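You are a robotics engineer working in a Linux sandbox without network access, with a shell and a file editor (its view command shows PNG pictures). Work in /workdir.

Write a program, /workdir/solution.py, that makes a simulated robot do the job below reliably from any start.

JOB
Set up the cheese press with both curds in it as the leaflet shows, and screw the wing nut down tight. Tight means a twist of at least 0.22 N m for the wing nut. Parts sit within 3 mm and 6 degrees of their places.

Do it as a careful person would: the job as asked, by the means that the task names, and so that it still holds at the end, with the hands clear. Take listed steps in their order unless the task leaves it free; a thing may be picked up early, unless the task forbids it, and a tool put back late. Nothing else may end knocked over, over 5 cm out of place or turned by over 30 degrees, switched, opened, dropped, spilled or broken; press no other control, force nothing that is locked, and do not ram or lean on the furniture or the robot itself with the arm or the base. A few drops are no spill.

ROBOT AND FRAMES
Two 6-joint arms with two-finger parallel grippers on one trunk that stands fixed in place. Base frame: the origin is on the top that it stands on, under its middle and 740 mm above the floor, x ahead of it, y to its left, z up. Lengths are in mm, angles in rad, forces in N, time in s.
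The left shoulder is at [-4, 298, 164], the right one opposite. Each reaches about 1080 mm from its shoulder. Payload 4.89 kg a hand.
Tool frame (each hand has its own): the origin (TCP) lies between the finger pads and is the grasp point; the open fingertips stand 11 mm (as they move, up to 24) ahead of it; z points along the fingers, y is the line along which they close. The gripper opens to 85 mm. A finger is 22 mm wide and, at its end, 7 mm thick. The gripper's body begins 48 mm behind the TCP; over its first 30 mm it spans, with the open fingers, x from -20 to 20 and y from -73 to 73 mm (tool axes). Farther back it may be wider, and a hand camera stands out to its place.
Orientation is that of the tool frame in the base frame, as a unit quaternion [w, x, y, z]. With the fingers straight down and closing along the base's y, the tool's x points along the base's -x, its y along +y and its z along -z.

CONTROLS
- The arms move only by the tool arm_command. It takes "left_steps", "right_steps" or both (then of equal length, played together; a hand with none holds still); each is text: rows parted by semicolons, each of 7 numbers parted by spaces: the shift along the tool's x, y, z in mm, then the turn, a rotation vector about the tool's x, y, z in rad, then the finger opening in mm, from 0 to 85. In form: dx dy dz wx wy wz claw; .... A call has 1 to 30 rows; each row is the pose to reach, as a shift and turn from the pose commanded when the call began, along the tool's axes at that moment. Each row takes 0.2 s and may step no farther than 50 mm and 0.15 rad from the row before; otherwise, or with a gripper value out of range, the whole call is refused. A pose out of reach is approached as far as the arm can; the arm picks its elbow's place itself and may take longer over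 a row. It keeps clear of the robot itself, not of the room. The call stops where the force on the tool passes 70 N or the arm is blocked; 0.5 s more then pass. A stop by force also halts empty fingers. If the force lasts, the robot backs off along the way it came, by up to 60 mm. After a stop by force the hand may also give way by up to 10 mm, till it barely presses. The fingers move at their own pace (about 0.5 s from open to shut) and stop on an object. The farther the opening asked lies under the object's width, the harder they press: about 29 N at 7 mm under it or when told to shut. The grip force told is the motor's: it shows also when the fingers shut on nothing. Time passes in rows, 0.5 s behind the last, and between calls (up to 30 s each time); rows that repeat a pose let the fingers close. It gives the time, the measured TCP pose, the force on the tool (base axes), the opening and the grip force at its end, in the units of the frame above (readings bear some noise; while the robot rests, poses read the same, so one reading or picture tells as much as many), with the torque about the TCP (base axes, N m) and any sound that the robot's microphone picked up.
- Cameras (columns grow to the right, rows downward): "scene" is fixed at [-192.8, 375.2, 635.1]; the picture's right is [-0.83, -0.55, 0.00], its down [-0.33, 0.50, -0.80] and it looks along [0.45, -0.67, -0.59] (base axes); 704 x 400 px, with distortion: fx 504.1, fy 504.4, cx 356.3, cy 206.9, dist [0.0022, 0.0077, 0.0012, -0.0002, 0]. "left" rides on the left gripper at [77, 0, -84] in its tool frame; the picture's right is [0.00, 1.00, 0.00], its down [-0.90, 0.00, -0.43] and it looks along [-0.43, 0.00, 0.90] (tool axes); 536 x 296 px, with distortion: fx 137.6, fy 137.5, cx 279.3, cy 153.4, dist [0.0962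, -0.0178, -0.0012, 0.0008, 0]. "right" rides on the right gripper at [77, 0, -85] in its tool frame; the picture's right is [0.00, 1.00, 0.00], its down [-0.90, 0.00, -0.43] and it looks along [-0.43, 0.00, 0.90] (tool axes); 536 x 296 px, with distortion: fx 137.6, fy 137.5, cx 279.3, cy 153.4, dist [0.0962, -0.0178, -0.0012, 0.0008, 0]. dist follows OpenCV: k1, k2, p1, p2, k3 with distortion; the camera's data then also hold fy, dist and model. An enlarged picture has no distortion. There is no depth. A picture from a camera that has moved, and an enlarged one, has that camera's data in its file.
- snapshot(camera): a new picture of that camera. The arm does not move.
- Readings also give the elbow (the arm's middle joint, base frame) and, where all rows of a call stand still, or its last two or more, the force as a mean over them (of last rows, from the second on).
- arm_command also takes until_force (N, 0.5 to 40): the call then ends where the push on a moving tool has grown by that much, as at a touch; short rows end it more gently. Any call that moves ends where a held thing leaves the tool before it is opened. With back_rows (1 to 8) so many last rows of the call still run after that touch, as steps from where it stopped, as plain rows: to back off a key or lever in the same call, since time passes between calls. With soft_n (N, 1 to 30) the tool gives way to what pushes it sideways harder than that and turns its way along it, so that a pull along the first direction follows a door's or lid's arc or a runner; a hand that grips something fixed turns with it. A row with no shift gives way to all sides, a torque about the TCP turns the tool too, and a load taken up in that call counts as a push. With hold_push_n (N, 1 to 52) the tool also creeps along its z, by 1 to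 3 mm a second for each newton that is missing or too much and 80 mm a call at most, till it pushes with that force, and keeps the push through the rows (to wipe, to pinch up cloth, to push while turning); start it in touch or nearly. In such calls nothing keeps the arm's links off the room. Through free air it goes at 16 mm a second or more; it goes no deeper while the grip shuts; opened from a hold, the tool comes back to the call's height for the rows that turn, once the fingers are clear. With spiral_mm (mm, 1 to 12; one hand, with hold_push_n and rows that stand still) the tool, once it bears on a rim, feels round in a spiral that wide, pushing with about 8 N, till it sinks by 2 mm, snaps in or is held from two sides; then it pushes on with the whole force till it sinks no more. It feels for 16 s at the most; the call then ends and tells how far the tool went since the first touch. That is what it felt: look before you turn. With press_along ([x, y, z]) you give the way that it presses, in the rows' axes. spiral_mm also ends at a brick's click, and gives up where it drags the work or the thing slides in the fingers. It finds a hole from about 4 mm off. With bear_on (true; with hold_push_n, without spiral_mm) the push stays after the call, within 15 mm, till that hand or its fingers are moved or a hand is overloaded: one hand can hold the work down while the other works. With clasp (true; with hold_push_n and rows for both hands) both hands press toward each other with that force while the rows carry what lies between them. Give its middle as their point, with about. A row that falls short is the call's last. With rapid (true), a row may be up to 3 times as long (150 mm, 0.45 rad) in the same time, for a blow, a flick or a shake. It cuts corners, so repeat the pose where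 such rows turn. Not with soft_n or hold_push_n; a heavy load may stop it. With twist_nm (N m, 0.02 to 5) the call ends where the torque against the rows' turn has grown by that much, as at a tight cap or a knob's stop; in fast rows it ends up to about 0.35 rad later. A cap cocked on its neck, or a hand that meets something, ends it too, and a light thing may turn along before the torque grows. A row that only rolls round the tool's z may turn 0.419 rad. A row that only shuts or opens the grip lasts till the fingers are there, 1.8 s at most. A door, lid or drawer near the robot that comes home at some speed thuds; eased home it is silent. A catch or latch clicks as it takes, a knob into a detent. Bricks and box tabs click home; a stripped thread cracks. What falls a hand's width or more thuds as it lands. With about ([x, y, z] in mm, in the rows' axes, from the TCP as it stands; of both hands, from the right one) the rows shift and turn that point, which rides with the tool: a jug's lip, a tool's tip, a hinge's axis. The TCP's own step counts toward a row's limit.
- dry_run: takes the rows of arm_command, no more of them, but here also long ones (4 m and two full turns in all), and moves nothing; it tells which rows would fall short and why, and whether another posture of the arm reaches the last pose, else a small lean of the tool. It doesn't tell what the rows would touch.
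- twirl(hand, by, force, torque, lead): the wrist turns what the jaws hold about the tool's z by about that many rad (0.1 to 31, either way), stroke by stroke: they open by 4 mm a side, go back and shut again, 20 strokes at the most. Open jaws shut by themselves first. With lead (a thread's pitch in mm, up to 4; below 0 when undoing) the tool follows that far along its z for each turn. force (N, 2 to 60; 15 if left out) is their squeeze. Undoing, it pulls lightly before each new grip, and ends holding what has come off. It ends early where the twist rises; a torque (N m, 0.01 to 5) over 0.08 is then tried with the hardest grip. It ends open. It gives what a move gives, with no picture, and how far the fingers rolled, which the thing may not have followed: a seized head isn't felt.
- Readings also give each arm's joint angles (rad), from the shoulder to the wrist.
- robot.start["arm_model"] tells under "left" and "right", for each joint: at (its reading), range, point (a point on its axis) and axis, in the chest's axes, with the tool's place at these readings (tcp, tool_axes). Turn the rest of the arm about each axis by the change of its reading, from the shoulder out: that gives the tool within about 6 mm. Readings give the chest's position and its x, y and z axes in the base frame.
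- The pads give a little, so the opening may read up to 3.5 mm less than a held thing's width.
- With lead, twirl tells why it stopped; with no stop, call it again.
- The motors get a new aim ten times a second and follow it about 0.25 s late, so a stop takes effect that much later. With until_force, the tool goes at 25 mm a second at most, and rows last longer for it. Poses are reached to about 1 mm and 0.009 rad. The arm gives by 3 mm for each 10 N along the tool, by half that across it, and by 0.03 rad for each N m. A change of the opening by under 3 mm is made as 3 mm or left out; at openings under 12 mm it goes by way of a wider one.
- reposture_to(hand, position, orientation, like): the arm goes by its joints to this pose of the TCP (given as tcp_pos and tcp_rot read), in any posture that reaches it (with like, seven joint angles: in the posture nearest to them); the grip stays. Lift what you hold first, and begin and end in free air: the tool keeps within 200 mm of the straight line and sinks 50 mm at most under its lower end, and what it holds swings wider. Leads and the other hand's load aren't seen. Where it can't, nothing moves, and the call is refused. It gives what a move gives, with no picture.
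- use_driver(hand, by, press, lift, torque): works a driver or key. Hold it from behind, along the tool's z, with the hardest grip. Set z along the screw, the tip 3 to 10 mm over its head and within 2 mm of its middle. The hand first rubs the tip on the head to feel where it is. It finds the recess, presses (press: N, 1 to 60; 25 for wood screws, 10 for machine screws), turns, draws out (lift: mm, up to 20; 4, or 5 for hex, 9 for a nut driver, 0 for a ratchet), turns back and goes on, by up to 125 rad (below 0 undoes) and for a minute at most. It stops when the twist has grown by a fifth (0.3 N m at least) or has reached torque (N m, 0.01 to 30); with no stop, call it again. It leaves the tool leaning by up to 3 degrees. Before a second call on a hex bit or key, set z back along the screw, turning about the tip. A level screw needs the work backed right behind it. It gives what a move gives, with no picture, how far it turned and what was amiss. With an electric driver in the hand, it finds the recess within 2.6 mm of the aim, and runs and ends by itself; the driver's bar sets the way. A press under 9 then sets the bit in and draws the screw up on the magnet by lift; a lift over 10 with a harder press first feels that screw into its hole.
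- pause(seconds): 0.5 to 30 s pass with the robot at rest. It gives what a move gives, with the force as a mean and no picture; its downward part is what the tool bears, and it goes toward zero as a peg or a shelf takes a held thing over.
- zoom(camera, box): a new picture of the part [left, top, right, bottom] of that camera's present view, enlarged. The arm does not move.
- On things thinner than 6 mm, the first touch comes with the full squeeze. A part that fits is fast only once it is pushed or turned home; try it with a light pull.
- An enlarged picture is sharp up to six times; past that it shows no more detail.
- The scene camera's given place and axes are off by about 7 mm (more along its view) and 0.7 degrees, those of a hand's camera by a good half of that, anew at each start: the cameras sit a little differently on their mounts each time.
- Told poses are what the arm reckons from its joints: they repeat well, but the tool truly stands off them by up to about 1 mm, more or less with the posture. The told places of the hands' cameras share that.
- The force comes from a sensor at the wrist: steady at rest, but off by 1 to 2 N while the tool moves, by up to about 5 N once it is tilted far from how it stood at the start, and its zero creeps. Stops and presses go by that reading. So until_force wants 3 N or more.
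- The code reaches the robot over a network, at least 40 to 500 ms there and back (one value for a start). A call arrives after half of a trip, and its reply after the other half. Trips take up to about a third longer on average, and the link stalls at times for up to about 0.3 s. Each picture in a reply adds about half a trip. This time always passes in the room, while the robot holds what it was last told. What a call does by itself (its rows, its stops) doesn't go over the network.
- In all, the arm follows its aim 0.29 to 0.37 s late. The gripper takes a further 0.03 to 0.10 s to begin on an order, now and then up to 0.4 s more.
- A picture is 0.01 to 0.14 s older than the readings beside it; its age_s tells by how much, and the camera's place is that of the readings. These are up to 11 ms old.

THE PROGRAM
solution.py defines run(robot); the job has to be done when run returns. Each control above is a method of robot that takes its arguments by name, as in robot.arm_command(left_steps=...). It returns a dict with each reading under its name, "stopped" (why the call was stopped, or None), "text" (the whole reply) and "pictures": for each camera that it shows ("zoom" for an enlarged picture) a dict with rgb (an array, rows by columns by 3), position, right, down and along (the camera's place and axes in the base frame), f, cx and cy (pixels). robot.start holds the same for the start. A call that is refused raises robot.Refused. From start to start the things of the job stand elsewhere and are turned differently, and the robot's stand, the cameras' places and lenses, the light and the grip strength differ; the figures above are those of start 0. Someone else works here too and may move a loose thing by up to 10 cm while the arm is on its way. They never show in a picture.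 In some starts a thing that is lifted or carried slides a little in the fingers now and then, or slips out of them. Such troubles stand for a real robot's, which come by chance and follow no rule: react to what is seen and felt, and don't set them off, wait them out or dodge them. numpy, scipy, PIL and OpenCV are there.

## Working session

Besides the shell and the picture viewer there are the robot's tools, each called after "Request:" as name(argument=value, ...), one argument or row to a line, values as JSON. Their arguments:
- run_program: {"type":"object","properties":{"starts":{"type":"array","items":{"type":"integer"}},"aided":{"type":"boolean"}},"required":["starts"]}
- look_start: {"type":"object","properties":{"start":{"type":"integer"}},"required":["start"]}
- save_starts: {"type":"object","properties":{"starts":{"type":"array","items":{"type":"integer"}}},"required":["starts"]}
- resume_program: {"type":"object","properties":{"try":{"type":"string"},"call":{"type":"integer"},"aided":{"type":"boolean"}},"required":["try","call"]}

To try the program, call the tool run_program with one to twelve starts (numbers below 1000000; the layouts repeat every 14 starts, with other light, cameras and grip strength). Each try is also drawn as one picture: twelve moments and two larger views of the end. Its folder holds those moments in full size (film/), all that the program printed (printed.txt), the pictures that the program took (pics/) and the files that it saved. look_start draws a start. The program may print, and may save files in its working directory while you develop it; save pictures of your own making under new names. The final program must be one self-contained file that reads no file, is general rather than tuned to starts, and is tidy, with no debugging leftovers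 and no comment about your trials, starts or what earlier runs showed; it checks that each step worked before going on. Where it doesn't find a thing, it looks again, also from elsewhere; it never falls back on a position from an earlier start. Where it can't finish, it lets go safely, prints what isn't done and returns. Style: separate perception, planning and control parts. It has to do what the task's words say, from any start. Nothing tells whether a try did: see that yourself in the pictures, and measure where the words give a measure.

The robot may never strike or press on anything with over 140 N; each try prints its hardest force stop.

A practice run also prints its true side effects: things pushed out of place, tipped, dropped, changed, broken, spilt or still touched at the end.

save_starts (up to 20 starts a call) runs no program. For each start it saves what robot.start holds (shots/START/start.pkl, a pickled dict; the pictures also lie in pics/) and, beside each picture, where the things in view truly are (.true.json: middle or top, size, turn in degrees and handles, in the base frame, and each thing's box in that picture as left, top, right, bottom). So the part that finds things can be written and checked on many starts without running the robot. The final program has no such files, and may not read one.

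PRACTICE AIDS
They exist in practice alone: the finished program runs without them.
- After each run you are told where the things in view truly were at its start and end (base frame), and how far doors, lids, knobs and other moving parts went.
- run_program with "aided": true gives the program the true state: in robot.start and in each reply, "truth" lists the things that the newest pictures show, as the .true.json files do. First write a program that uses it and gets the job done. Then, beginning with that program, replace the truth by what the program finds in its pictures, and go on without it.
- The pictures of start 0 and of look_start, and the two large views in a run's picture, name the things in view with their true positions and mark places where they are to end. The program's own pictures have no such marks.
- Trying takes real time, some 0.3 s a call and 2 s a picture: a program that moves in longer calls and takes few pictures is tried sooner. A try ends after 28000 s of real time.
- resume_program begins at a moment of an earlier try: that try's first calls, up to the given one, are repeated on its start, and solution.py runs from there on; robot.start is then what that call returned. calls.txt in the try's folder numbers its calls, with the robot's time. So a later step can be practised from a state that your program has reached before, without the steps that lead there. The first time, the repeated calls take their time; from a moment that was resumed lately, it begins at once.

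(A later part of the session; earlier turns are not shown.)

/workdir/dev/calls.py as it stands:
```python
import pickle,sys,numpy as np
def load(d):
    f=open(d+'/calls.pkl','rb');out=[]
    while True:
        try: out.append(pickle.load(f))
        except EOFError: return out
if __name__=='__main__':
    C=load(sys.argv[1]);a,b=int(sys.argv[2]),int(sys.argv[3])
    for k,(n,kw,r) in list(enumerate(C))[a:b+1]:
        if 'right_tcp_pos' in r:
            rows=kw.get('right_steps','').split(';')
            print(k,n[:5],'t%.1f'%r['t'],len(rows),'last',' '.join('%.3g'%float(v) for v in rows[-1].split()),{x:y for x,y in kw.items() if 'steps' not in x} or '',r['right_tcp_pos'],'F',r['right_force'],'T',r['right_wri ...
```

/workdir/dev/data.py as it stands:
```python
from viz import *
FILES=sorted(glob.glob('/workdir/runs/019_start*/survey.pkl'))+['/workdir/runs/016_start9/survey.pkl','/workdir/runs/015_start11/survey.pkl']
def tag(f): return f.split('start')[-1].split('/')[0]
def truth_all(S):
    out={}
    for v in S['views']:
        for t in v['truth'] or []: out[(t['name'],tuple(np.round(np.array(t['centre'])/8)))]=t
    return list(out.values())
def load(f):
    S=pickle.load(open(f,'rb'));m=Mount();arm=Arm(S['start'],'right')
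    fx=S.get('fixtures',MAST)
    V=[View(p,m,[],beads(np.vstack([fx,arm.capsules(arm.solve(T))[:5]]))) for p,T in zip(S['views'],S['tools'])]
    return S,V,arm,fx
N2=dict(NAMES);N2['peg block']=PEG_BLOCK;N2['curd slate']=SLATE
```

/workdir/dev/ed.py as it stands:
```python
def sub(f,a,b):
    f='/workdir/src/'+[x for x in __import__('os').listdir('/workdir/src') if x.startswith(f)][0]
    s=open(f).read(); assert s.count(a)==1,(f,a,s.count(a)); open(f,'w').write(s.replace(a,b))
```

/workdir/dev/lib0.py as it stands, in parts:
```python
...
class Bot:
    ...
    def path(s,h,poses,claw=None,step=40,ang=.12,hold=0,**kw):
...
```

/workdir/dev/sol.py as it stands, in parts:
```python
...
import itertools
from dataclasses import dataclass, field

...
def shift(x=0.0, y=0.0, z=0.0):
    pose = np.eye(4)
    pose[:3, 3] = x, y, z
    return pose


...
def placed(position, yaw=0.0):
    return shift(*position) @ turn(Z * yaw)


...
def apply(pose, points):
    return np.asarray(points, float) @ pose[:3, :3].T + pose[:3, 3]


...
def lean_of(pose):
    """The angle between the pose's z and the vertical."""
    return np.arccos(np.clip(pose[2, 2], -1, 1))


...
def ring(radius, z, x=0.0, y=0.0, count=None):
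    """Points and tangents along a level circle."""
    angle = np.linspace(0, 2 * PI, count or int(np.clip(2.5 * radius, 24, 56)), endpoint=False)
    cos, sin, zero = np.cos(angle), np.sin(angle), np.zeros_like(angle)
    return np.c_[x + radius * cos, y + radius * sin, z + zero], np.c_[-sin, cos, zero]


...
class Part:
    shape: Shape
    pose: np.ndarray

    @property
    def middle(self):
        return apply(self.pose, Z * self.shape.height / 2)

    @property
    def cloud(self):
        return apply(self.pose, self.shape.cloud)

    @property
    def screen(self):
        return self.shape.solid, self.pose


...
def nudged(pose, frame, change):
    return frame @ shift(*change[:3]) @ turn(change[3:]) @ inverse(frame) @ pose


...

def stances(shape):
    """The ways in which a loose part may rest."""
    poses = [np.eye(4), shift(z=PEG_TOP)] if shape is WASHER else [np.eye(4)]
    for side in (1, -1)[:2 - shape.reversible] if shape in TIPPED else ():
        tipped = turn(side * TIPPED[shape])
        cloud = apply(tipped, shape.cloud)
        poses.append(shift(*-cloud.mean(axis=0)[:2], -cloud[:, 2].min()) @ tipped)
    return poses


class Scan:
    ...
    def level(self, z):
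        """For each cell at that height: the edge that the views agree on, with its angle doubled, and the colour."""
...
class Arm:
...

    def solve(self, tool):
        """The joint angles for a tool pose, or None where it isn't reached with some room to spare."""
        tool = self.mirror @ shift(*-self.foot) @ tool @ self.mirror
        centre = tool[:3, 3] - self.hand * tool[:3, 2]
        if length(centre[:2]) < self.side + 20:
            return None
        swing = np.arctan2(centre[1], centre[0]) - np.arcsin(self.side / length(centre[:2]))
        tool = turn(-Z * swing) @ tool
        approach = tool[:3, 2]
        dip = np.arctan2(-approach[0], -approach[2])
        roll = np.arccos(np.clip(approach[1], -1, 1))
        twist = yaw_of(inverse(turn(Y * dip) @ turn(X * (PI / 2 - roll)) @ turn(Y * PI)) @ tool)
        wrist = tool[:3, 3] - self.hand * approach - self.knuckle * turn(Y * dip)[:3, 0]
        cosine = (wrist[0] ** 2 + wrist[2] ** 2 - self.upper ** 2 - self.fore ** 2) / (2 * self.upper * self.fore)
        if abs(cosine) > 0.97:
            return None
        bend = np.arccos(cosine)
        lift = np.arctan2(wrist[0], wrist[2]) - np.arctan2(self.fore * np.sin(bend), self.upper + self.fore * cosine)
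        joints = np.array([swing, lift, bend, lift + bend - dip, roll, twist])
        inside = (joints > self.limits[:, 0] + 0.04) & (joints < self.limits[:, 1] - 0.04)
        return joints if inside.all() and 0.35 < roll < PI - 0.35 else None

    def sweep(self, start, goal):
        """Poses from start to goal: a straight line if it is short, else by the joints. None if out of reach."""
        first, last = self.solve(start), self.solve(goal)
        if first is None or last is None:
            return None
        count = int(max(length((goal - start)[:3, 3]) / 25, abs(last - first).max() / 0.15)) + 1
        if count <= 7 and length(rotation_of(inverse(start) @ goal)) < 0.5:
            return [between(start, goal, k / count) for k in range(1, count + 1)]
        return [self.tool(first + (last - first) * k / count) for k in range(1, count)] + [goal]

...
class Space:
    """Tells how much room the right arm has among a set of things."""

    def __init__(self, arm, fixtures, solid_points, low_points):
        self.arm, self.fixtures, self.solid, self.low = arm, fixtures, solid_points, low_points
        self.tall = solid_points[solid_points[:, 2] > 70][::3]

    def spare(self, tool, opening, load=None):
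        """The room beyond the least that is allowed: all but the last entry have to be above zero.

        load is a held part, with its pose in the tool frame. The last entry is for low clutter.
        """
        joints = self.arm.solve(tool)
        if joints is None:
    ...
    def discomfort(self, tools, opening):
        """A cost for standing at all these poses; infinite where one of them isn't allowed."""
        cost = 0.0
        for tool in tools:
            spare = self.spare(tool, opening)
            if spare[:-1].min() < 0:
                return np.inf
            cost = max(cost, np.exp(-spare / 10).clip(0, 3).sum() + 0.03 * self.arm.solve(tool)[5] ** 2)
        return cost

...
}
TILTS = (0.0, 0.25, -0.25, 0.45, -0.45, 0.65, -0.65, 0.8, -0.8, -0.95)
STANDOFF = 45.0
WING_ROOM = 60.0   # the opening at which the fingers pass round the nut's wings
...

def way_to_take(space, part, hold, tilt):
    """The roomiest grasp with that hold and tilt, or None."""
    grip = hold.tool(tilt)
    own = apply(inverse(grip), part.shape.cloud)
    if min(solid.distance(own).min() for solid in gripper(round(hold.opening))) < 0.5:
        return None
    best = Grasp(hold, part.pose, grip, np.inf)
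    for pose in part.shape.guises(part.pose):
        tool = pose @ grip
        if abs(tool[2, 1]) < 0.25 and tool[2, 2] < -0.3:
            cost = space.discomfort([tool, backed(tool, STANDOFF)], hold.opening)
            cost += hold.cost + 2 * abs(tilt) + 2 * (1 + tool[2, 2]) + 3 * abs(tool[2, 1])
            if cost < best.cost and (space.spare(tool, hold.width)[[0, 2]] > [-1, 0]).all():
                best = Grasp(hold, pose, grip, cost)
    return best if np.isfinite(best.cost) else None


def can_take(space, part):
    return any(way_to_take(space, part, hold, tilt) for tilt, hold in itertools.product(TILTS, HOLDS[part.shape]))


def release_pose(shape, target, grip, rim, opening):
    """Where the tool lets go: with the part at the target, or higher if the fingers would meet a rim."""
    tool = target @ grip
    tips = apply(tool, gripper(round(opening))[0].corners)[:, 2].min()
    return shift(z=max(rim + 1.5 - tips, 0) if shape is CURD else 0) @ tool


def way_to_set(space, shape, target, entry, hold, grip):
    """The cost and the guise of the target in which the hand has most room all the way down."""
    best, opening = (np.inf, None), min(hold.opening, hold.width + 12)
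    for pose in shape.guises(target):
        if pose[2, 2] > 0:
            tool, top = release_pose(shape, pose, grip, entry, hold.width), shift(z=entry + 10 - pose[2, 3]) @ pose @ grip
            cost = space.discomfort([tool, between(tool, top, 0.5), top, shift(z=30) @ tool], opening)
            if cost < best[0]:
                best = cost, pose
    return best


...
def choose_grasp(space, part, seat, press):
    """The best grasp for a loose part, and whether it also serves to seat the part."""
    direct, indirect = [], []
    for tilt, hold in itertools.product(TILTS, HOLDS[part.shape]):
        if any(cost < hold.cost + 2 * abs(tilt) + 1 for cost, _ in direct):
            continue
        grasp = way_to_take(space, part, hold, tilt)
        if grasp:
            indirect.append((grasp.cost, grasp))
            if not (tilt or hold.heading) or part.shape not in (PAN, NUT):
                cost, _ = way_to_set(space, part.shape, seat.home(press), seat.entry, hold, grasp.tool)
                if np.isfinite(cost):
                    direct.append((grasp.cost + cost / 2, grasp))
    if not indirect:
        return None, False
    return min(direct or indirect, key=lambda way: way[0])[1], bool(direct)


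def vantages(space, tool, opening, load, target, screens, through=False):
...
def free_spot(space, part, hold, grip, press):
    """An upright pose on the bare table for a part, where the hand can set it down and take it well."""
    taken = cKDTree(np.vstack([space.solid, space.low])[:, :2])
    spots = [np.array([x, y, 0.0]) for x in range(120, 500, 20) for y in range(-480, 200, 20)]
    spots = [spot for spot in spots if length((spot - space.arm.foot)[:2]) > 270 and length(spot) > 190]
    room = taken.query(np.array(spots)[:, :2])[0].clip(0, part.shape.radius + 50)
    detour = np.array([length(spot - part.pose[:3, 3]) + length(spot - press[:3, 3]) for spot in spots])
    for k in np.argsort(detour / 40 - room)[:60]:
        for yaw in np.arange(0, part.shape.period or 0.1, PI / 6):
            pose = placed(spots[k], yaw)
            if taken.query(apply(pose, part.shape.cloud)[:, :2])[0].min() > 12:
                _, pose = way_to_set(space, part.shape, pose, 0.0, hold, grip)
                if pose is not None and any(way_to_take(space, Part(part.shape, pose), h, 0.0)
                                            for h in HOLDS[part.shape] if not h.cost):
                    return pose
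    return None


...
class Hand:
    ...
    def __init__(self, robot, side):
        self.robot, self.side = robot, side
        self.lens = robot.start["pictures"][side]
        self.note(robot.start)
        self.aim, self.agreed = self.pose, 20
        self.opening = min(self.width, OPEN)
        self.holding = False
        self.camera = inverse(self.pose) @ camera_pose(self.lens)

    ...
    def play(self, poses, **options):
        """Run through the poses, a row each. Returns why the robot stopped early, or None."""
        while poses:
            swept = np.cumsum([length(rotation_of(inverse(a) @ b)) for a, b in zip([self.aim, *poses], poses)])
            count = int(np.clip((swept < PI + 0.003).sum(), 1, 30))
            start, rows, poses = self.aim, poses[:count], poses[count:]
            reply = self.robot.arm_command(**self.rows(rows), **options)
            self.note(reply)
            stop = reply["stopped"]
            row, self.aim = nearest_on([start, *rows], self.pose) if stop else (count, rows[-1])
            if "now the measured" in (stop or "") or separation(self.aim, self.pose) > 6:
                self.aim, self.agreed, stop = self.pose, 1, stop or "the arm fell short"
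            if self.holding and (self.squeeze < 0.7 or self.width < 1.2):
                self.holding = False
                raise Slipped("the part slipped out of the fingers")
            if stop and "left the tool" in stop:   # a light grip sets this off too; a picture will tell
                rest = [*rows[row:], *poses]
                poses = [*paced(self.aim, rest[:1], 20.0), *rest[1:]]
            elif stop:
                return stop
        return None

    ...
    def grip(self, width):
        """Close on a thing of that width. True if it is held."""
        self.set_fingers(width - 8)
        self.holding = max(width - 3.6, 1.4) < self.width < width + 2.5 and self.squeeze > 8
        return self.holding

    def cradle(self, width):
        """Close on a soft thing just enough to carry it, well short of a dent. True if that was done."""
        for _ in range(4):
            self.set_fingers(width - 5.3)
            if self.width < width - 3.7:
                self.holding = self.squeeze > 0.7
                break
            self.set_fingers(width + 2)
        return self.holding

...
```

```bash
cd /workdir; cp -r src dev/src_028; grep -n "lowered\|pushed\|trouble" runs/028_start70/log.txt | head -20; echo; grep -n "lowered\|pushed\|trouble" runs/028_start67/log.txt | tail -14; echo; grep -n "lowered\|pushed\|trouble" runs/028_start66/log.txt | tail -14; cat dev/tq.py dev/rec.py dev/kin.py
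```

```text
32:[#62] lowered True [ -0.42  -0.19 153.05] [-0.1  0.4 -1. ]
39:[#73] lowered True [ -0.15   0.14 152.58] [ 0.6  0.8 -0.8]
46:[#85] lowered True [  0.64   0.3  102.69] [-0.1  0.7 -2. ]
53:[#96] lowered True [ -0.19   0.07 151.15] [-0.2 -0.3 -0.3]
59:[#104] trouble
84:[#152] lowered True [ -0.3   -0.37 151.59] [-0.3  1.4 -2.1]
91:[#164] lowered True [-0.14 -0.17 58.08] [-1.9  0.4 -2.6]
98:[#176] lowered True [ 0.24 -0.07 34.24] [-2.3  0.7 -1.4]
105:[#188] lowered True [  0.27   0.08 131.52] [-0.4  1.2 -2.1]
111:[#196] trouble
136:[#245] lowered True [ -0.12   0.22 132.31] [-1.9 -0.1 -2.2]
143:[#257] lowered True [ -0.37  -0.1  139.65] [-1.9  0.7 -2.6]
150:[#269] lowered True [-0.29 -0.67 49.8 ] [-2.5 -0.2 -3.3]
157:[#281] lowered True [  0.66  -0.1  147.26] [1.3 0.5 0.9]
163:[#289] trouble
188:[#338] lowered True [-0.3  -0.55 74.95] [-1.3 -0.2 -3.4]
195:[#349] lowered True [ -0.03   0.03 151.43] [ 0.5  0.2 -1.7]
202:[#361] lowered True [-0.33 -0.88 49.93] [-2.4  0.  -3. ]
209:[#373] lowered True [  0.63   0.62 146.08] [0.7 0.4 0.1]
215:[#381] trouble

310:[#612] lowered True [-0.11 -0.43  3.96] [-0.5  0.1  0.2]
311:[#613] pushed [-0.31 -0.63  3.66] [-0.6  0.3  0.6]
317:[#623] lowered True [0.45 0.33 4.33] [-0.2  0.1  0.4]
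318:[#624] pushed [0.45 0.33 4.33] [-0.1  0.6  0.4]
324:[#632] trouble
341:[#679] lowered True [-0.29  0.17  3.86] [-0.5  0.7  0.4]
342:[#680] pushed [-0.49  0.07  3.56] [-0.5  0.3  0.5]
348:[#690] lowered True [0.6  0.09 4.45] [0.  0.4 0.6]
349:[#691] pushed [0.6  0.09 4.45] [0.1 0.7 0.2]
355:[#701] lowered True [ 0.35 -0.07  4.12] [-0.3  0.4  0.7]
356:[#702] pushed [ 0.35 -0.07  4.12] [-0.1  0.8  0.9]
362:[#712] lowered True [ 0.44 -0.04  4.12] [0.2 0.9 1. ]
363:[#713] pushed [ 0.44 -0.04  4.12] [-0.1  1.1  0.9]
369:[#721] trouble

302:[#596] pushed [ 0.09 -0.36  3.91] [ 0.9 -0.1 -0.6]
308:[#606] lowered True [0.13 0.07 3.28] [0.7 0.2 0. ]
309:[#607] pushed [0.13 0.07 3.28] [ 0.9 -0.2  0.2]
315:[#617] lowered True [ 0.15 -0.69  3.23] [ 0.9 -0.1  0.3]
316:[#618] pushed [ 0.15 -0.59  3.23] [ 0.9 -0.5  0.4]
322:[#628] lowered True [0.13 0.38 3.09] [ 1.  -0.5  0. ]
323:[#629] pushed [0.13 0.38 3.09] [ 1.  -0.5  0.7]
329:[#637] trouble
346:[#684] lowered True [-0.11 -0.    3.67] [ 0.8 -1.  -0.2]
347:[#685] pushed [-0.11 -0.    3.67] [ 1.  -0.7  0. ]
353:[#695] lowered True [-0.22  0.07  3.48] [ 1.  -0.2  0. ]
354:[#696] pushed [-0.32  0.07  2.98] [ 0.6  0.1 -0.4]
360:[#708] lowered True [ 0.5  -0.06  2.35] [ 1.4 -0.3 -1.2]
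361:[#709] pushed [ 0.6   0.14 -1.85] [ 3.6 -1.1  0.5]
"""raw wrist torque against the nut's true angle, near the end of screwing"""
import sys,numpy as np,cv2
from calls import load
D=sys.argv[1:];W,H=560,300;tiles=[]
for d in D:
    C=load(d);pts=[];last=None;tot=0
    for k,(n,kw,r) in enumerate(C):
        T={t['name']:t for t in r.get('truth') or []}
        if 'wing nut' in T and 'press base' in T and T['wing nut']['centre'][2]>170 and T['wing nut']['centre'][2]<179 and 'right_wrist_torque' in r:
            a=T['wing nut']['yaw']-T['press base']['yaw']
            if last is not None: tot+=(last-a+90)%360-90
            last=a
            if r['right_grip_force']>8: pts.append((tot,r['right_wrist_torque'][2],r['right_force'][2]))
    if not pts: continue
    P=np.array(pts);im=np.full((H,W,3),255,np.uint8);x=lambda a:int(W-20-(P[-1,0]-a)*1.4);y=lambda t:int(H-30-t*420)
    for t in np.arange(0,.61,.1): cv2.line(im,(0,y(t)),(W,y(t)),(220,220,220));cv2.putText(im,'%.1f'%t,(0,y(t)),0,.4,(0,0,0))
    for a in range(0,361,45): cv2.line(im,(x(P[-1,0]-a),0),(x(P[-1,0]-a),H),(220,220,220))
    for a,t,f in P: cv2.circle(im,(x(a),y(t)),2,(0,0,255) if f>6 else (255,0,0),-1)
    cv2.putText(im,d.split('/')[-1],(40,15),0,.5,(0,0,0));tiles.append(im)
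while len(tiles)%3: tiles.append(tiles[0]*0)
cv2.imwrite('a.png',np.vstack([np.hstack(tiles[i:i+3]) for i in range(0,len(tiles),3)]))
"""dev-only recording wrapper"""
import pickle,numpy as np,time
class Rec:
    def __init__(s,robot,verbose=False):
        s.r=robot;s.start=robot.start;s.Refused=robot.Refused;s.n=0;s.width=85;s.truth={};s.t=robot.start.get('t',0);s.verbose=verbose
        s.f=open('calls.pkl','wb');pickle.dump(('start',{},robot.start),s.f)
    def __getattr__(s,name):
        def call(**kw):
            r=getattr(s.r,name)(**kw);s.n+=1;s.last=r;s.t=r.get('t',s.t);s.width=r.get('right_grip_width',s.width)
            pickle.dump((name,kw,{k:(v if k!='pictures' else {c:{a:b for a,b in p.items() if a!='rgb'} for c,p in v.items()}) for k,v in r.items()}),s.f);s.f.flush()
            if r.get('stopped') and 'changed by as much' not in r['stopped']: print('   #%d t=%.0f %s STOP %s'%(s.n,s.t,name,r.get('stopped')))
            if s.verbose and 'right_tcp_pos' in r: print('   #%d'%s.n,name,{k:v for k,v in kw.items() if 'steps' not in k},r['right_tcp_pos'],'F',r['right_force'],'T',r['right_wrist_torque'],'w',r['right_grip_width'],r['right_grip_force'])
            return r
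        return call
"""offline planner test: no physics, no pictures"""
import sys,re
from drv import *
import drv
from data import FILES,tag
sol.log=lambda *a,**k: (NOTES.append(' '.join(map(fmt,a))) if a[0] in('aside','no route') or (a[0]=='grasp' and (a[3]>1 or a[2].cost)) else None)
NOTES=[]
class KHand(Hand):
    def __init__(s,arm):
        s.arm=arm;s.aim=s.pose=tool_down([480,-300,380],0);s.opening=s.width=85;s.holding=False;s.force=s.torque=np.zeros(3);s.rowsn=0
    def play(s,poses,**o):
        for p in poses:
            if s.arm.solve(p) is None: NOTES.append('UNREACH '+ps(p));break
        s.rowsn+=len(poses);s.aim=s.pose=poses[-1]
    def move(s,*legs,step=40.):
        path=[s.aim]
        for leg in legs: path+=paced(path[-1],leg,step)
        s.play(path)
    def set_fingers(s,o): s.opening=s.width=o
    def grip(s,w): s.opening=w-8;s.width=w;s.holding=True;return True
    def cradle(s,w): s.opening=s.width=w-5.3;s.holding=True;return True
    def feel(s,goal,speed,force=4.): s.play([goal]);return False
class K(Workshop):
    def look(s,*a,**k): return None
    def refit(s,*a,**k): pass
    def check_load(s,**k): pass
    def take_stock(s): s.survey(SURVEY)
    def stroke(s,nut,sweep,before):
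        if sweep<PI-.01: NOTES.append('sweep %.2f'%sweep)
        s.hand.play([screwed(s.hand.aim,nut.pose,sweep)]);nut.pose=screwed(nut.pose,nut.pose,sweep);return .35*(nut.pose[2,3]<WASHER_TOP)
FX=pickle.load(open('../runs/025_start10/state_103_trouble.pkl','rb'))
def make(t,seed):
    parts,clutter=LOADER(t)
    w=K.__new__(K);w.arm=Arm(FX['start'],'right');w.hand=KHand(w.arm);w.fixtures=FX['fixtures'];w.clutter=clutter;w.built={};w.load=w.hold=None;w.overview=[]
    w.press=[p for p in parts if p.shape is PRESS][0];w.props=[p for p in parts if p.shape in(SLATE,PEG_BLOCK)];w.loose=[p for p in parts if p.shape in HOLDS]
    rs=np.random.default_rng(seed)
    if seed:
        for k in range(3):
            p=[w.press,*w.loose][rs.integers(len(w.loose)+1) if k else 0]
            if abs(p.pose[2,3])>3 or lean_of(p.pose)>.05: continue
            other=cKDTree(np.vstack([clutter]+[q.cloud for q in parts if q is not p])[:,:2])
            for _ in range(60):
                a=rs.uniform(0,2*PI);d=rs.uniform(30,100);T=shift(d*np.cos(a),d*np.sin(a))@p.pose@turn(Z*rs.uniform(-.4,.4));c=apply(T,p.shape.cloud)[:,:2]
                if other.query(c)[0].min()>8 and length(c-[60,-420]).min()>85 and length(c).min()>70 and c[:,0].min()>20:
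                    p.pose=T;NOTES.append('moved %s to %s'%(p.shape.name,T[:2,3].round()));break
    return w
def LOADER(t):
    d=pickle.load(open(f'det_{t}.pkl','rb'))
    return [Part(SH[n],p) for n,p in d[1]],d[2]
if __name__=='__main__':
  for seed in map(int,sys.argv[1].split(',')):
    for t in (sys.argv[2:] or map(tag,FILES)):
        NOTES.clear();w=make(t,seed);t0=time.time();res='ok'
        try:
            for seat in LEAFLET: w.fit_part(seat)
            w.tighten()
        except Trouble as e: res='FAIL %s: %s'%(seat.shape.name,e)
        keep=NOTES if res!='ok' else [n for n in NOTES if not n.startswith(('grasp','moved'))]
        print('layout',int(t)%14,'tag',t,'seed',seed,res,'cpu %.0f'%(time.time()-t0),'rows',w.hand.rowsn,'|',' ; '.join(re.sub(r'Hold\(.*cost=([\d.]+)\)',r'h\1',n) for n in keep[-7:]),flush=True)
```

```bash
cd /workdir/dev; cat seat_err.py place_err.py why.py; python3 tq.py ../runs/028_start{58,61,64,66,70} | tail -5
```

```text
"""true offsets from the nominal seats, in the press frame (along board, across), at the last time each is told"""
import sys,glob,numpy as np
from calls import load
np.set_printoptions(precision=1,suppress=True,sign=' ')
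LEV={'whey pan':32,'cheese mould':59,'curd':52,'follower':100,'crossbar':124,'spring':147,'washer':164,'wing nut':177}
def offsets(truth,press=None):
    P=[t for t in truth if t['name']=='press base'] or [press]
    if P[0] is None: return {},None
    p=P[0];a=np.radians(p['yaw']);u=np.array([np.cos(a),np.sin(a)]);u*=np.sign(u[1]);out={}
    for t in truth:
        if t['name'] in LEV and abs(t['centre'][2]-LEV[t['name']])<3:
            d=np.array(t['centre'][:2])-p['centre'][:2]
            if np.hypot(*d)>62: continue
            s=int(np.sign(d@u)) if t['name'] in('cheese mould','curd','follower') else 0
            out[t['name'].split()[-1],s]=d-52*s*u
    return out,p
if __name__=='__main__':
  ALL={}
  for d in sys.argv[1:]:
    C=load(d);first={};last={};press=None;hist={}
    for k,(n,kw,r) in enumerate(C):
        o,press=offsets(r.get('truth') or [],press)
        for key,v in o.items():
            if r.get('right_grip_force',9)<1: first.setdefault(key,v)
            last[key]=v
    print(d.split('/')[-1])
    for key in last:
        if key[0] in('pan','mould','curd','follower'):
            print('   %-9s%2d first'%key,first.get(key),'end',last[key],'%.1f'%np.hypot(*last[key]),'  in mould %s'%(last[key]-last['mould',key[1]]) if key[0]=='curd' else '')
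        ALL.setdefault(key[0],[]).append(last[key])
  for k,v in ALL.items(): v=np.array(v);r=np.hypot(*v.T);print(k,'mean',v.mean(0),'rms %.1f max %.1f over3 %d/%d'%(np.sqrt((r**2).mean()),r.max(),(r>3).sum(),len(r)))
"""offset of a part from nominal (and of its mould) around the release, in level tool axes"""
import sys,re,numpy as np
from calls import load
from scipy.spatial.transform import Rotation
np.set_printoptions(precision=1,suppress=True,sign=' ',floatmode='fixed')
NAME=sys.argv[1];S=[]
for d in sys.argv[2:]:
    C=load(d);log=open(d+'/log.txt').read().splitlines()
    def truth(k,name,near):
        for j in range(k,0,-1):
            T=[t for t in C[j][2].get('truth') or [] if t['name']==name and np.hypot(*(np.array(t['centre'][:2])-near))<25]
            if T: return T[0] if k-j<4 or name!=NAME else None
    for i,l in enumerate(log):
        if 'built '+NAME not in l: continue
        low=[x for x in log[:i] if 'lowered' in x][-1];k=int(re.match(r'\[#(\d+)',low)[1]);kb=int(re.match(r'\[#(\d+)',l)[1])
        g=[x for x in log[:i] if '] grasp' in x][-1].split(')')[-1].split()[0]
        r=C[k][2];w,x,y,z=r['right_tcp_rot'];M=Rotation.from_quat([x,y,z,w]).as_matrix();ey=M[:2,1]/np.hypot(*M[:2,1]);A=np.array([[-ey[1],ey[0]],ey])
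        P=[t for j in range(k,0,-1) for t in C[j][2].get('truth') or [] if t['name']=='press base'][0]
        u=np.array([np.cos(np.radians(P['yaw'])),np.sin(np.radians(P['yaw']))]);p=np.array(P['centre'][:2])
        t=truth(kb,NAME,p+52*u) if (np.array(r['right_tcp_pos'][:2])-p)@u>0 else None
        s=1 if (np.array(r['right_tcp_pos'][:2])+15*M[:2,2]-p)@u>0 else -1;nom=p+52*s*u
        def off(j,name):
            t=truth(j,name,nom);return A@(np.array(t['centre'][:2])-nom) if t else np.full(2,np.nan)
        k0=k
        while C[k0][1].get('until_force'): k0-=1
        guide='cheese mould'
        row=[off(k0,NAME),off(k,NAME),off(k+1,NAME),off(kb,NAME),off(k0,guide),off(k,guide),off(kb,guide)]
        conf=re.search(r'\[([^#\]]*)\]',[x for x in log[:i] if 'confirm' in x][-1])[1].split()
        S.append(row);print(d[-2:],'tilt',g[:5].rjust(5),'above',row[0],'low',row[1],'rel',row[2],'end',row[3],'| mould',*row[4:],'| seen',A@np.array(conf[:2],float))
S=np.array(S);print('mean',*np.nanmean(S,0));print('std ',*np.nanstd(S,0))
print('above-mould',np.nanmean(S[:,0]-S[:,4],0),np.nanstd(S[:,0]-S[:,4],0),'end-mould',np.nanmean(S[:,3]-S[:,6],0),np.nanstd(S[:,3]-S[:,6],0))
"""why can't the next part be taken?"""
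from drv import *
np.set_printoptions(precision=1,suppress=True,linewidth=200)
w=offline(sys.argv[1]);seat=[s for s in LEAFLET if s not in w.built][0]
print([(p.shape.name,p.middle.round().tolist(),round(np.degrees(lean_of(p.pose)))) for p in w.loose+w.props])
for p in [p for p in w.loose if p.shape is seat.shape]:
  sp=w.space(p);print(p.pose.round(2),choose_grasp(sp,p,seat,w.press.pose))
  for hold in HOLDS[p.shape][:3]:
    for tilt in TILTS:
        grip=hold.tool(tilt);own=apply(inverse(grip),p.shape.cloud)
        o=min(solid.distance(own).min() for solid in gripper(round(hold.opening)));R_=[]
        for pose in p.shape.guises(p.pose):
            tool=pose@grip
            if abs(tool[2,1])<.25 and tool[2,2]<-.3:
                s=np.minimum(sp.spare(tool,hold.opening),sp.spare(backed(tool,STANDOFF),hold.opening));R_.append((s[:-1].min(),tool[2,:3],s,sp.spare(tool,hold.width)[[0,2]]))
        if R_: print(hold.point,tilt,'own %.1f'%o,*max(R_,key=lambda r:r[0])[1:])
im=np.full((1140,860,3),255,np.uint8);px=lambda q:(int(q[0]+120),int(340-q[1]))
for q in w.clutter[np.argsort(w.clutter[:,2])]: cv2.circle(im,px(q),3,(200,200,200) if q[2]<LOW else (0,int(255-q[2]*.8),255),-1)
for p in w.parts:
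    for q in p.cloud[::3]: cv2.circle(im,px(q),1,(200,0,0),-1)
cv2.circle(im,px(w.arm.foot),75,(0,0,0));cv2.imwrite('a.png',im[100:1000])
```

View /workdir/dev/a.png

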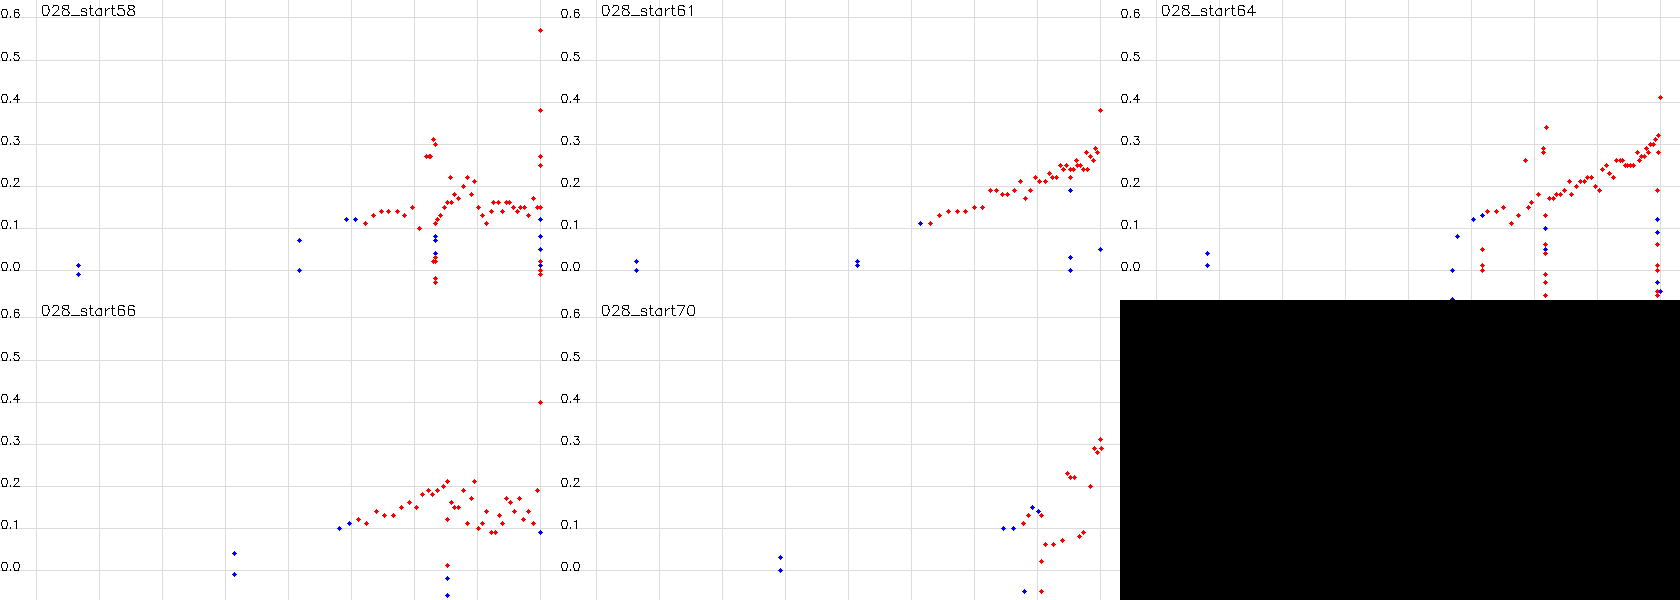

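```bash
cd /workdir/dev; sed -n 20,60p ../runs/028_start70/log.txt | cut -c1-170; python3 calls.py ../runs/028_start70 83 86 | cut -c1-420
```

```text
[#43] mount [  0.5   -3.72 -11.36] [ 4.3  -3.71  3.64] 0.67 6 [ 389.46 -190.98  179.35] [ 389.44 -190.9     0.09]
   t=99 real=397
[#43] grasp whey pan Hold(width=2, opening=16, point=(30, 41, 13), bite=2.4, cost=0, heading=0.0) 0.00 0.62 True
[#47] refit whey pan 2 [-0.92  0.61 -2.42] -0.28 0.00 0.70
[#51] held [-0.47  0.73 -0.09] [ 0.91 -0.09 -0.16] 0.71
[#51] load whey pan [-0.49  0.57 -0.  ] [ 0.91 -0.09 -0.16] -0.10 0.71 0.72
[#53] held [-0.    0.23  0.44] [ 0.64 -0.27  0.01] 0.70
[#53] load whey pan [0.04 0.14 0.44] [ 0.64 -0.27  0.01] -0.10 0.70 0.71
[#57] refit rod 2 [-0.21 -0.38 -1.09] 0.00 0.00 0.71
[#58] refit press base 1 [ 0.22  0.34 -0.7 ] 0.01 0.00 0.70
[#60] held [-1.25 -0.03  0.59] [-0.02 -0.9   0.12] 0.66
[#60] load whey pan [-1.12 -0.03  0.59] [-0.02 -0.9   0.12] -0.10 0.66 0.66
[#62] lowered True [ -0.42  -0.19 153.05] [-0.1  0.4 -1. ]
[#64] held [ 0.94 -0.19 -1.4 ] [-0.52  1.21 -0.06] 0.62
[#64] load whey pan [ 0.77 -0.12 -1.41] [-0.52  1.21 -0.06] -0.10 0.62 0.62
[#68] refit rod 2 [-0.05  0.15 -1.07] 0.00 0.00 0.71
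[#69] refit press base 1 [ 0.13  0.1  -0.69] 0.01 0.00 0.71
[#71] held [-0.91  0.14  1.33] [ 0.44 -1.24  0.03] 0.62
[#71] load whey pan [-0.74  0.07  1.34] [ 0.44 -1.24  0.03] -0.10 0.62 0.63
[#73] lowered True [ -0.15   0.14 152.58] [ 0.6  0.8 -0.8]
[#75] held [-0.03 -0.15 -0.29] [-0.48 -0.1   0.  ] 0.64
[#75] load whey pan [-0.02 -0.08 -0.3 ] [-0.48 -0.1   0.  ] -0.10 0.64 0.64
[#79] refit rod 2 [ 0.05 -0.03 -0.97] 0.00 0.00 0.73
[#80] refit press base 1 [ 0.2   0.31 -0.47] 0.01 0.00 0.72
[#82] held [-0.02  0.14  0.39] [ 0.31  0.05 -0.01] 0.63
[#82] load whey pan [-0.03  0.1   0.39] [ 0.31  0.05 -0.01] -0.10 0.63 0.63
[#85] lowered True [  0.64   0.3  102.69] [-0.1  0.7 -2. ]
[#87] held [-0.08  0.29  1.2 ] [ 0.95 -0.19  0.1 ] 0.65
[#87] load whey pan [-0.05  0.16  1.21] [ 0.95 -0.19  0.1 ] -0.10 0.65 0.65
[#91] refit rod 2 [ 0.06 -0.21 -1.07] 0.00 0.00 0.71
[#92] refit press base 1 [ 0.39  0.08 -0.61] 0.04 0.00 0.71
[#94] held [ 0.03 -0.07 -0.01] [-0.06 -0.05 -0.02] 0.65
[#94] load whey pan [ 0.04 -0.06 -0.01] [-0.06 -0.05 -0.02] -0.10 0.65 0.65
[#96] lowered True [ -0.19   0.07 151.15] [-0.2 -0.3 -0.3]
[#98] held [-0.   -0.37 -1.49] [-1.26  0.08 -0.05] 0.64
[#98] load whey pan [-0.02 -0.19 -1.49] [-1.26  0.08 -0.05] -0.10 0.64 0.63
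[#98] aside [ 160. -120.    0.]
[#100] held [ 0.81 -0.06 -0.52] [0.03 0.94 0.13] 0.70
[#100] load whey pan [ 0.68 -0.07 -0.52] [0.03 0.94 0.13] -0.10 0.70 0.71
[#104] trouble
   t=199 real=597
83 arm_c t160.9 4 last -0.135 0.156 7.79 0.00542 -0.00093 -4e-05 0  [344.2, -166.9, 220.2] F [0.1, 0.2, -1.1] T [0.01, 0.05, -0.01] w 3.2 40.4 
84 arm_c t164.1 13 last -0.19 0.264 11.1 -2e-05 -8e-05 -0 0 {'until_force': 4.0} [344.7, -167.2, 208.6] F [1.2, 0.5, -1.1] T [-0.03, 0.22, -0.02] w 2.8 40.1 
85 arm_c t167.0 29 last -3.17 3.82 137 0 0 0 0 {'until_force': 4.0} [345.1, -166.9, 162.6] F [-0.1, 0.7, -2.0] T [-0.03, 0.04, -0.01] w 3.2 40.2 stopped in row 12 
86 arm_c t170.1 12 last 1.49 -1.83 -67.3 2e-05 8e-05 0 0  [344.0, -167.4, 229.7] F [-0.1, 0.1, -1.9] T [0.02, 0.02, -0.02] w 3.2 40.7 
```

```bash
cd /workdir/dev; cat > /tmp/e1.py <<'EOF'
import sys; sys.path.insert(0,'/workdir/dev')
from ed import sub
# ---------- geometry
sub('s0','from dataclasses import dataclass, field','from dataclasses import dataclass, field, replace')
sub('s0','''    pose: np.ndarray

    @property
    def middle''','''    pose: np.ndarray
    match: float = 0.0   # the share of its outline that the last pictures showed where it is thought to be

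    @property
    def middle''')
# ---------- arm
sub('s2a','''    def solve(self, tool):
        """The joint angles for a tool pose, or None where it isn't reached with some room to spare."""''',
'''    def solve(self, tool, room=0.04):
        """The joint angles for a tool pose, or None where it isn't reached with that much room in each joint."""''')
sub('s2a','(joints > self.limits[:, 0] + 0.04) & (joints < self.limits[:, 1] - 0.04)','(joints > self.limits[:, 0] + room) & (joints < self.limits[:, 1] - room)')
sub('s2a','first, last = self.solve(start), self.solve(goal)','first, last = self.solve(start, -0.05), self.solve(goal)')
# ---------- planning
sub('s2b','''    """Tells how much room the right arm has among a set of things."""

    def __init__(self, arm, fixtures, solid_points, low_points):
        self.arm, self.fixtures, self.solid, self.low = arm, fixtures, solid_points, low_points
''','''    """Tells how much room the right arm has among a set of things. lenience narrows its wider margins."""

    def __init__(self, arm, fixtures, solid_points, low_points, lenience=0.0):
        self.arm, self.fixtures, self.solid, self.low = arm, fixtures, solid_points, low_points
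        self.least = -lenience * np.array([0, 1, 0, 1, 1, 1, 0])
''')
sub('s2b','''            if spare[:-1].min() < 0:
                return np.inf''','''            if (spare[:-1] < self.least).any():
                return np.inf''')
sub('s2b','''TILTS = (0.0, 0.25, -0.25, 0.45, -0.45, 0.65, -0.65, 0.8, -0.8, -0.95)
''','''HOLDS = {shape: holds + [replace(hold, opening=hold.width + 7, cost=hold.cost + 3)   # for a tight spot
                         for hold in holds if shape is not PAN]
         for shape, holds in HOLDS.items()}
TILTS = (0.0, 0.25, -0.25, 0.45, -0.45, 0.65, -0.65, 0.8, -0.8, -0.95)
STEEP_TILTS = (1.57, -1.57, 1.2, -1.2, 2.0, -2.0)   # these serve to move a lying part, but not to right it
''')
sub('s2b','''def way_to_take(space, part, hold, tilt):''','''def from_above(tool):
    """Whether the hand comes from above, with its fingers closing about level."""
    return abs(tool[2, 1]) < 0.25 and tool[2, 2] < -0.3


def way_to_take(space, part, hold, tilt):''')
sub('s2b','''        if abs(tool[2, 1]) < 0.25 and tool[2, 2] < -0.3:
            cost = space''','''        if from_above(tool):
            cost = space''')
sub('s2b','''        if pose[2, 2] > 0:
            tool, top = release_pose(shape, pose, grip, entry, hold.width), shift(z=entry + 10 - pose[2, 3]) @ pose @ grip
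''','''        if from_above(pose @ grip):
            tool = release_pose(shape, pose, grip, entry, hold.width)
            top = shift(z=entry + 10 - target[2, 3]) @ pose @ grip
''')
sub('s2b','''    if not indirect:
        return None, False
    return min(direct or indirect, key=lambda way: way[0])[1], bool(direct)
''','''    if not indirect:
        grasps = (way_to_take(space, part, hold, tilt) for tilt in STEEP_TILTS for hold in HOLDS[part.shape])
        return min(filter(None, grasps), key=lambda grasp: grasp.cost, default=None), False
    return min(direct or indirect, key=lambda way: way[0])[1], bool(direct)
''')
sub('s2b','''    """An upright pose on the bare table for a part, where the hand can set it down and take it well."""''',
'''    """A pose on the bare table where the hand can set a part down and take it well: upright if it can be."""
    shape = part.shape''')
sub('s2b','''.clip(0, part.shape.radius + 50)''','''.clip(0, shape.radius + 50)''')
sub('s2b','''    for k in np.argsort(detour / 40 - room)[:60]:
        for yaw in np.arange(0, part.shape.period or 0.1, PI / 6):
            pose = placed(spots[k], yaw)
            if taken.query(apply(pose, part.shape.cloud)[:, :2])[0].min() > 12:
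                _, pose = way_to_set(space, part.shape, pose, 0.0, hold, grip)
                if pose is not None and any(way_to_take(space, Part(part.shape, pose), h, 0.0)
                                            for h in HOLDS[part.shape] if not h.cost):
                    return pose
    return None''','''    for stance, k in itertools.product([np.eye(4), *tipped_stances(shape)], np.argsort(detour / 40 - room)[:60]):
        lying = lean_of(stance) > 0.5
        for yaw in np.arange(0, 2 * PI if lying else shape.period or 0.1, PI / 6):
            pose = placed(spots[k], yaw) @ stance
            if taken.query(apply(pose, shape.cloud)[:, :2])[0].min() > 12:
                _, pose = way_to_set(space, shape, pose, pose[2, 3], hold, grip)
                if pose is not None and is_handy(space, Part(shape, pose)):
                    return pose
    return None


def is_handy(space, part):
    """Whether an upright part can be taken in the best way, or a lying one even if it rolls round a little."""
    if abs(part.pose[2, 2]) > 0.9:
        return any(way_to_take(space, part, hold, 0.0) for hold in HOLDS[part.shape] if not hold.cost)
    turns = (nudged(part.pose, shift(*part.middle), np.r_[0, 0, 0, Z * angle]) for angle in (0, 0.4, -0.4))
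    return all(can_take(space, Part(part.shape, pose)) for pose in turns)


def feelers(spacing, rings):
    """Level shifts at which to try for a hole: none at first, then rings round that place."""
    return np.vstack([np.zeros(3), *(ring(k * spacing, 0, count=6 * k)[0] for k in range(1, rings + 1))])''')
sub('s1b','''def stances(shape):
    """The ways in which a loose part may rest."""
    poses = [np.eye(4), shift(z=PEG_TOP)] if shape is WASHER else [np.eye(4)]
    for side''','''def stances(shape):
    """The ways in which a loose part may rest."""
    return [np.eye(4), *([shift(z=PEG_TOP)] if shape is WASHER else tipped_stances(shape))]


def tipped_stances(shape):
    poses = []
    for side''')
# ---------- control
sub('s3','''        self.holding = False
        self.camera''','''        self.holding = self.firm = False
        self.camera''')
sub('s3','if self.holding and (self.squeeze < 0.7 or self.width < 1.2):','if self.holding and self.firm and (self.squeeze < 0.7 or self.width < 1.2):')
sub('s3','''        self.holding = max(width - 3.6, 1.4) < self.width < width + 2.5 and self.squeeze > 8
''','''        self.holding = self.firm = max(width - 3.6, 1.4) < self.width < width + 2.5 and self.squeeze > 8
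''')
sub('s3','''        """Close on a soft thing just enough to carry it, well short of a dent. True if that was done."""''',
'''        """Close on a soft thing just enough to carry it, well short of a dent. True if that was done.

        So light a grip hardly shows in the readings; only a picture tells whether it holds.
        """''')
sub('s3','self.holding = self.squeeze > 0.7','self.holding, self.firm = True, False')
EOF
python3 /tmp/e1.py && grep -n "from_above\|pose\[2, 2\] > 0" ../src/*.py
```

```text
../src/s2b_plan.py:159:def from_above(tool):
../src/s2b_plan.py:173:        if from_above(tool):
../src/s2b_plan.py:196:        if from_above(pose @ grip):
```

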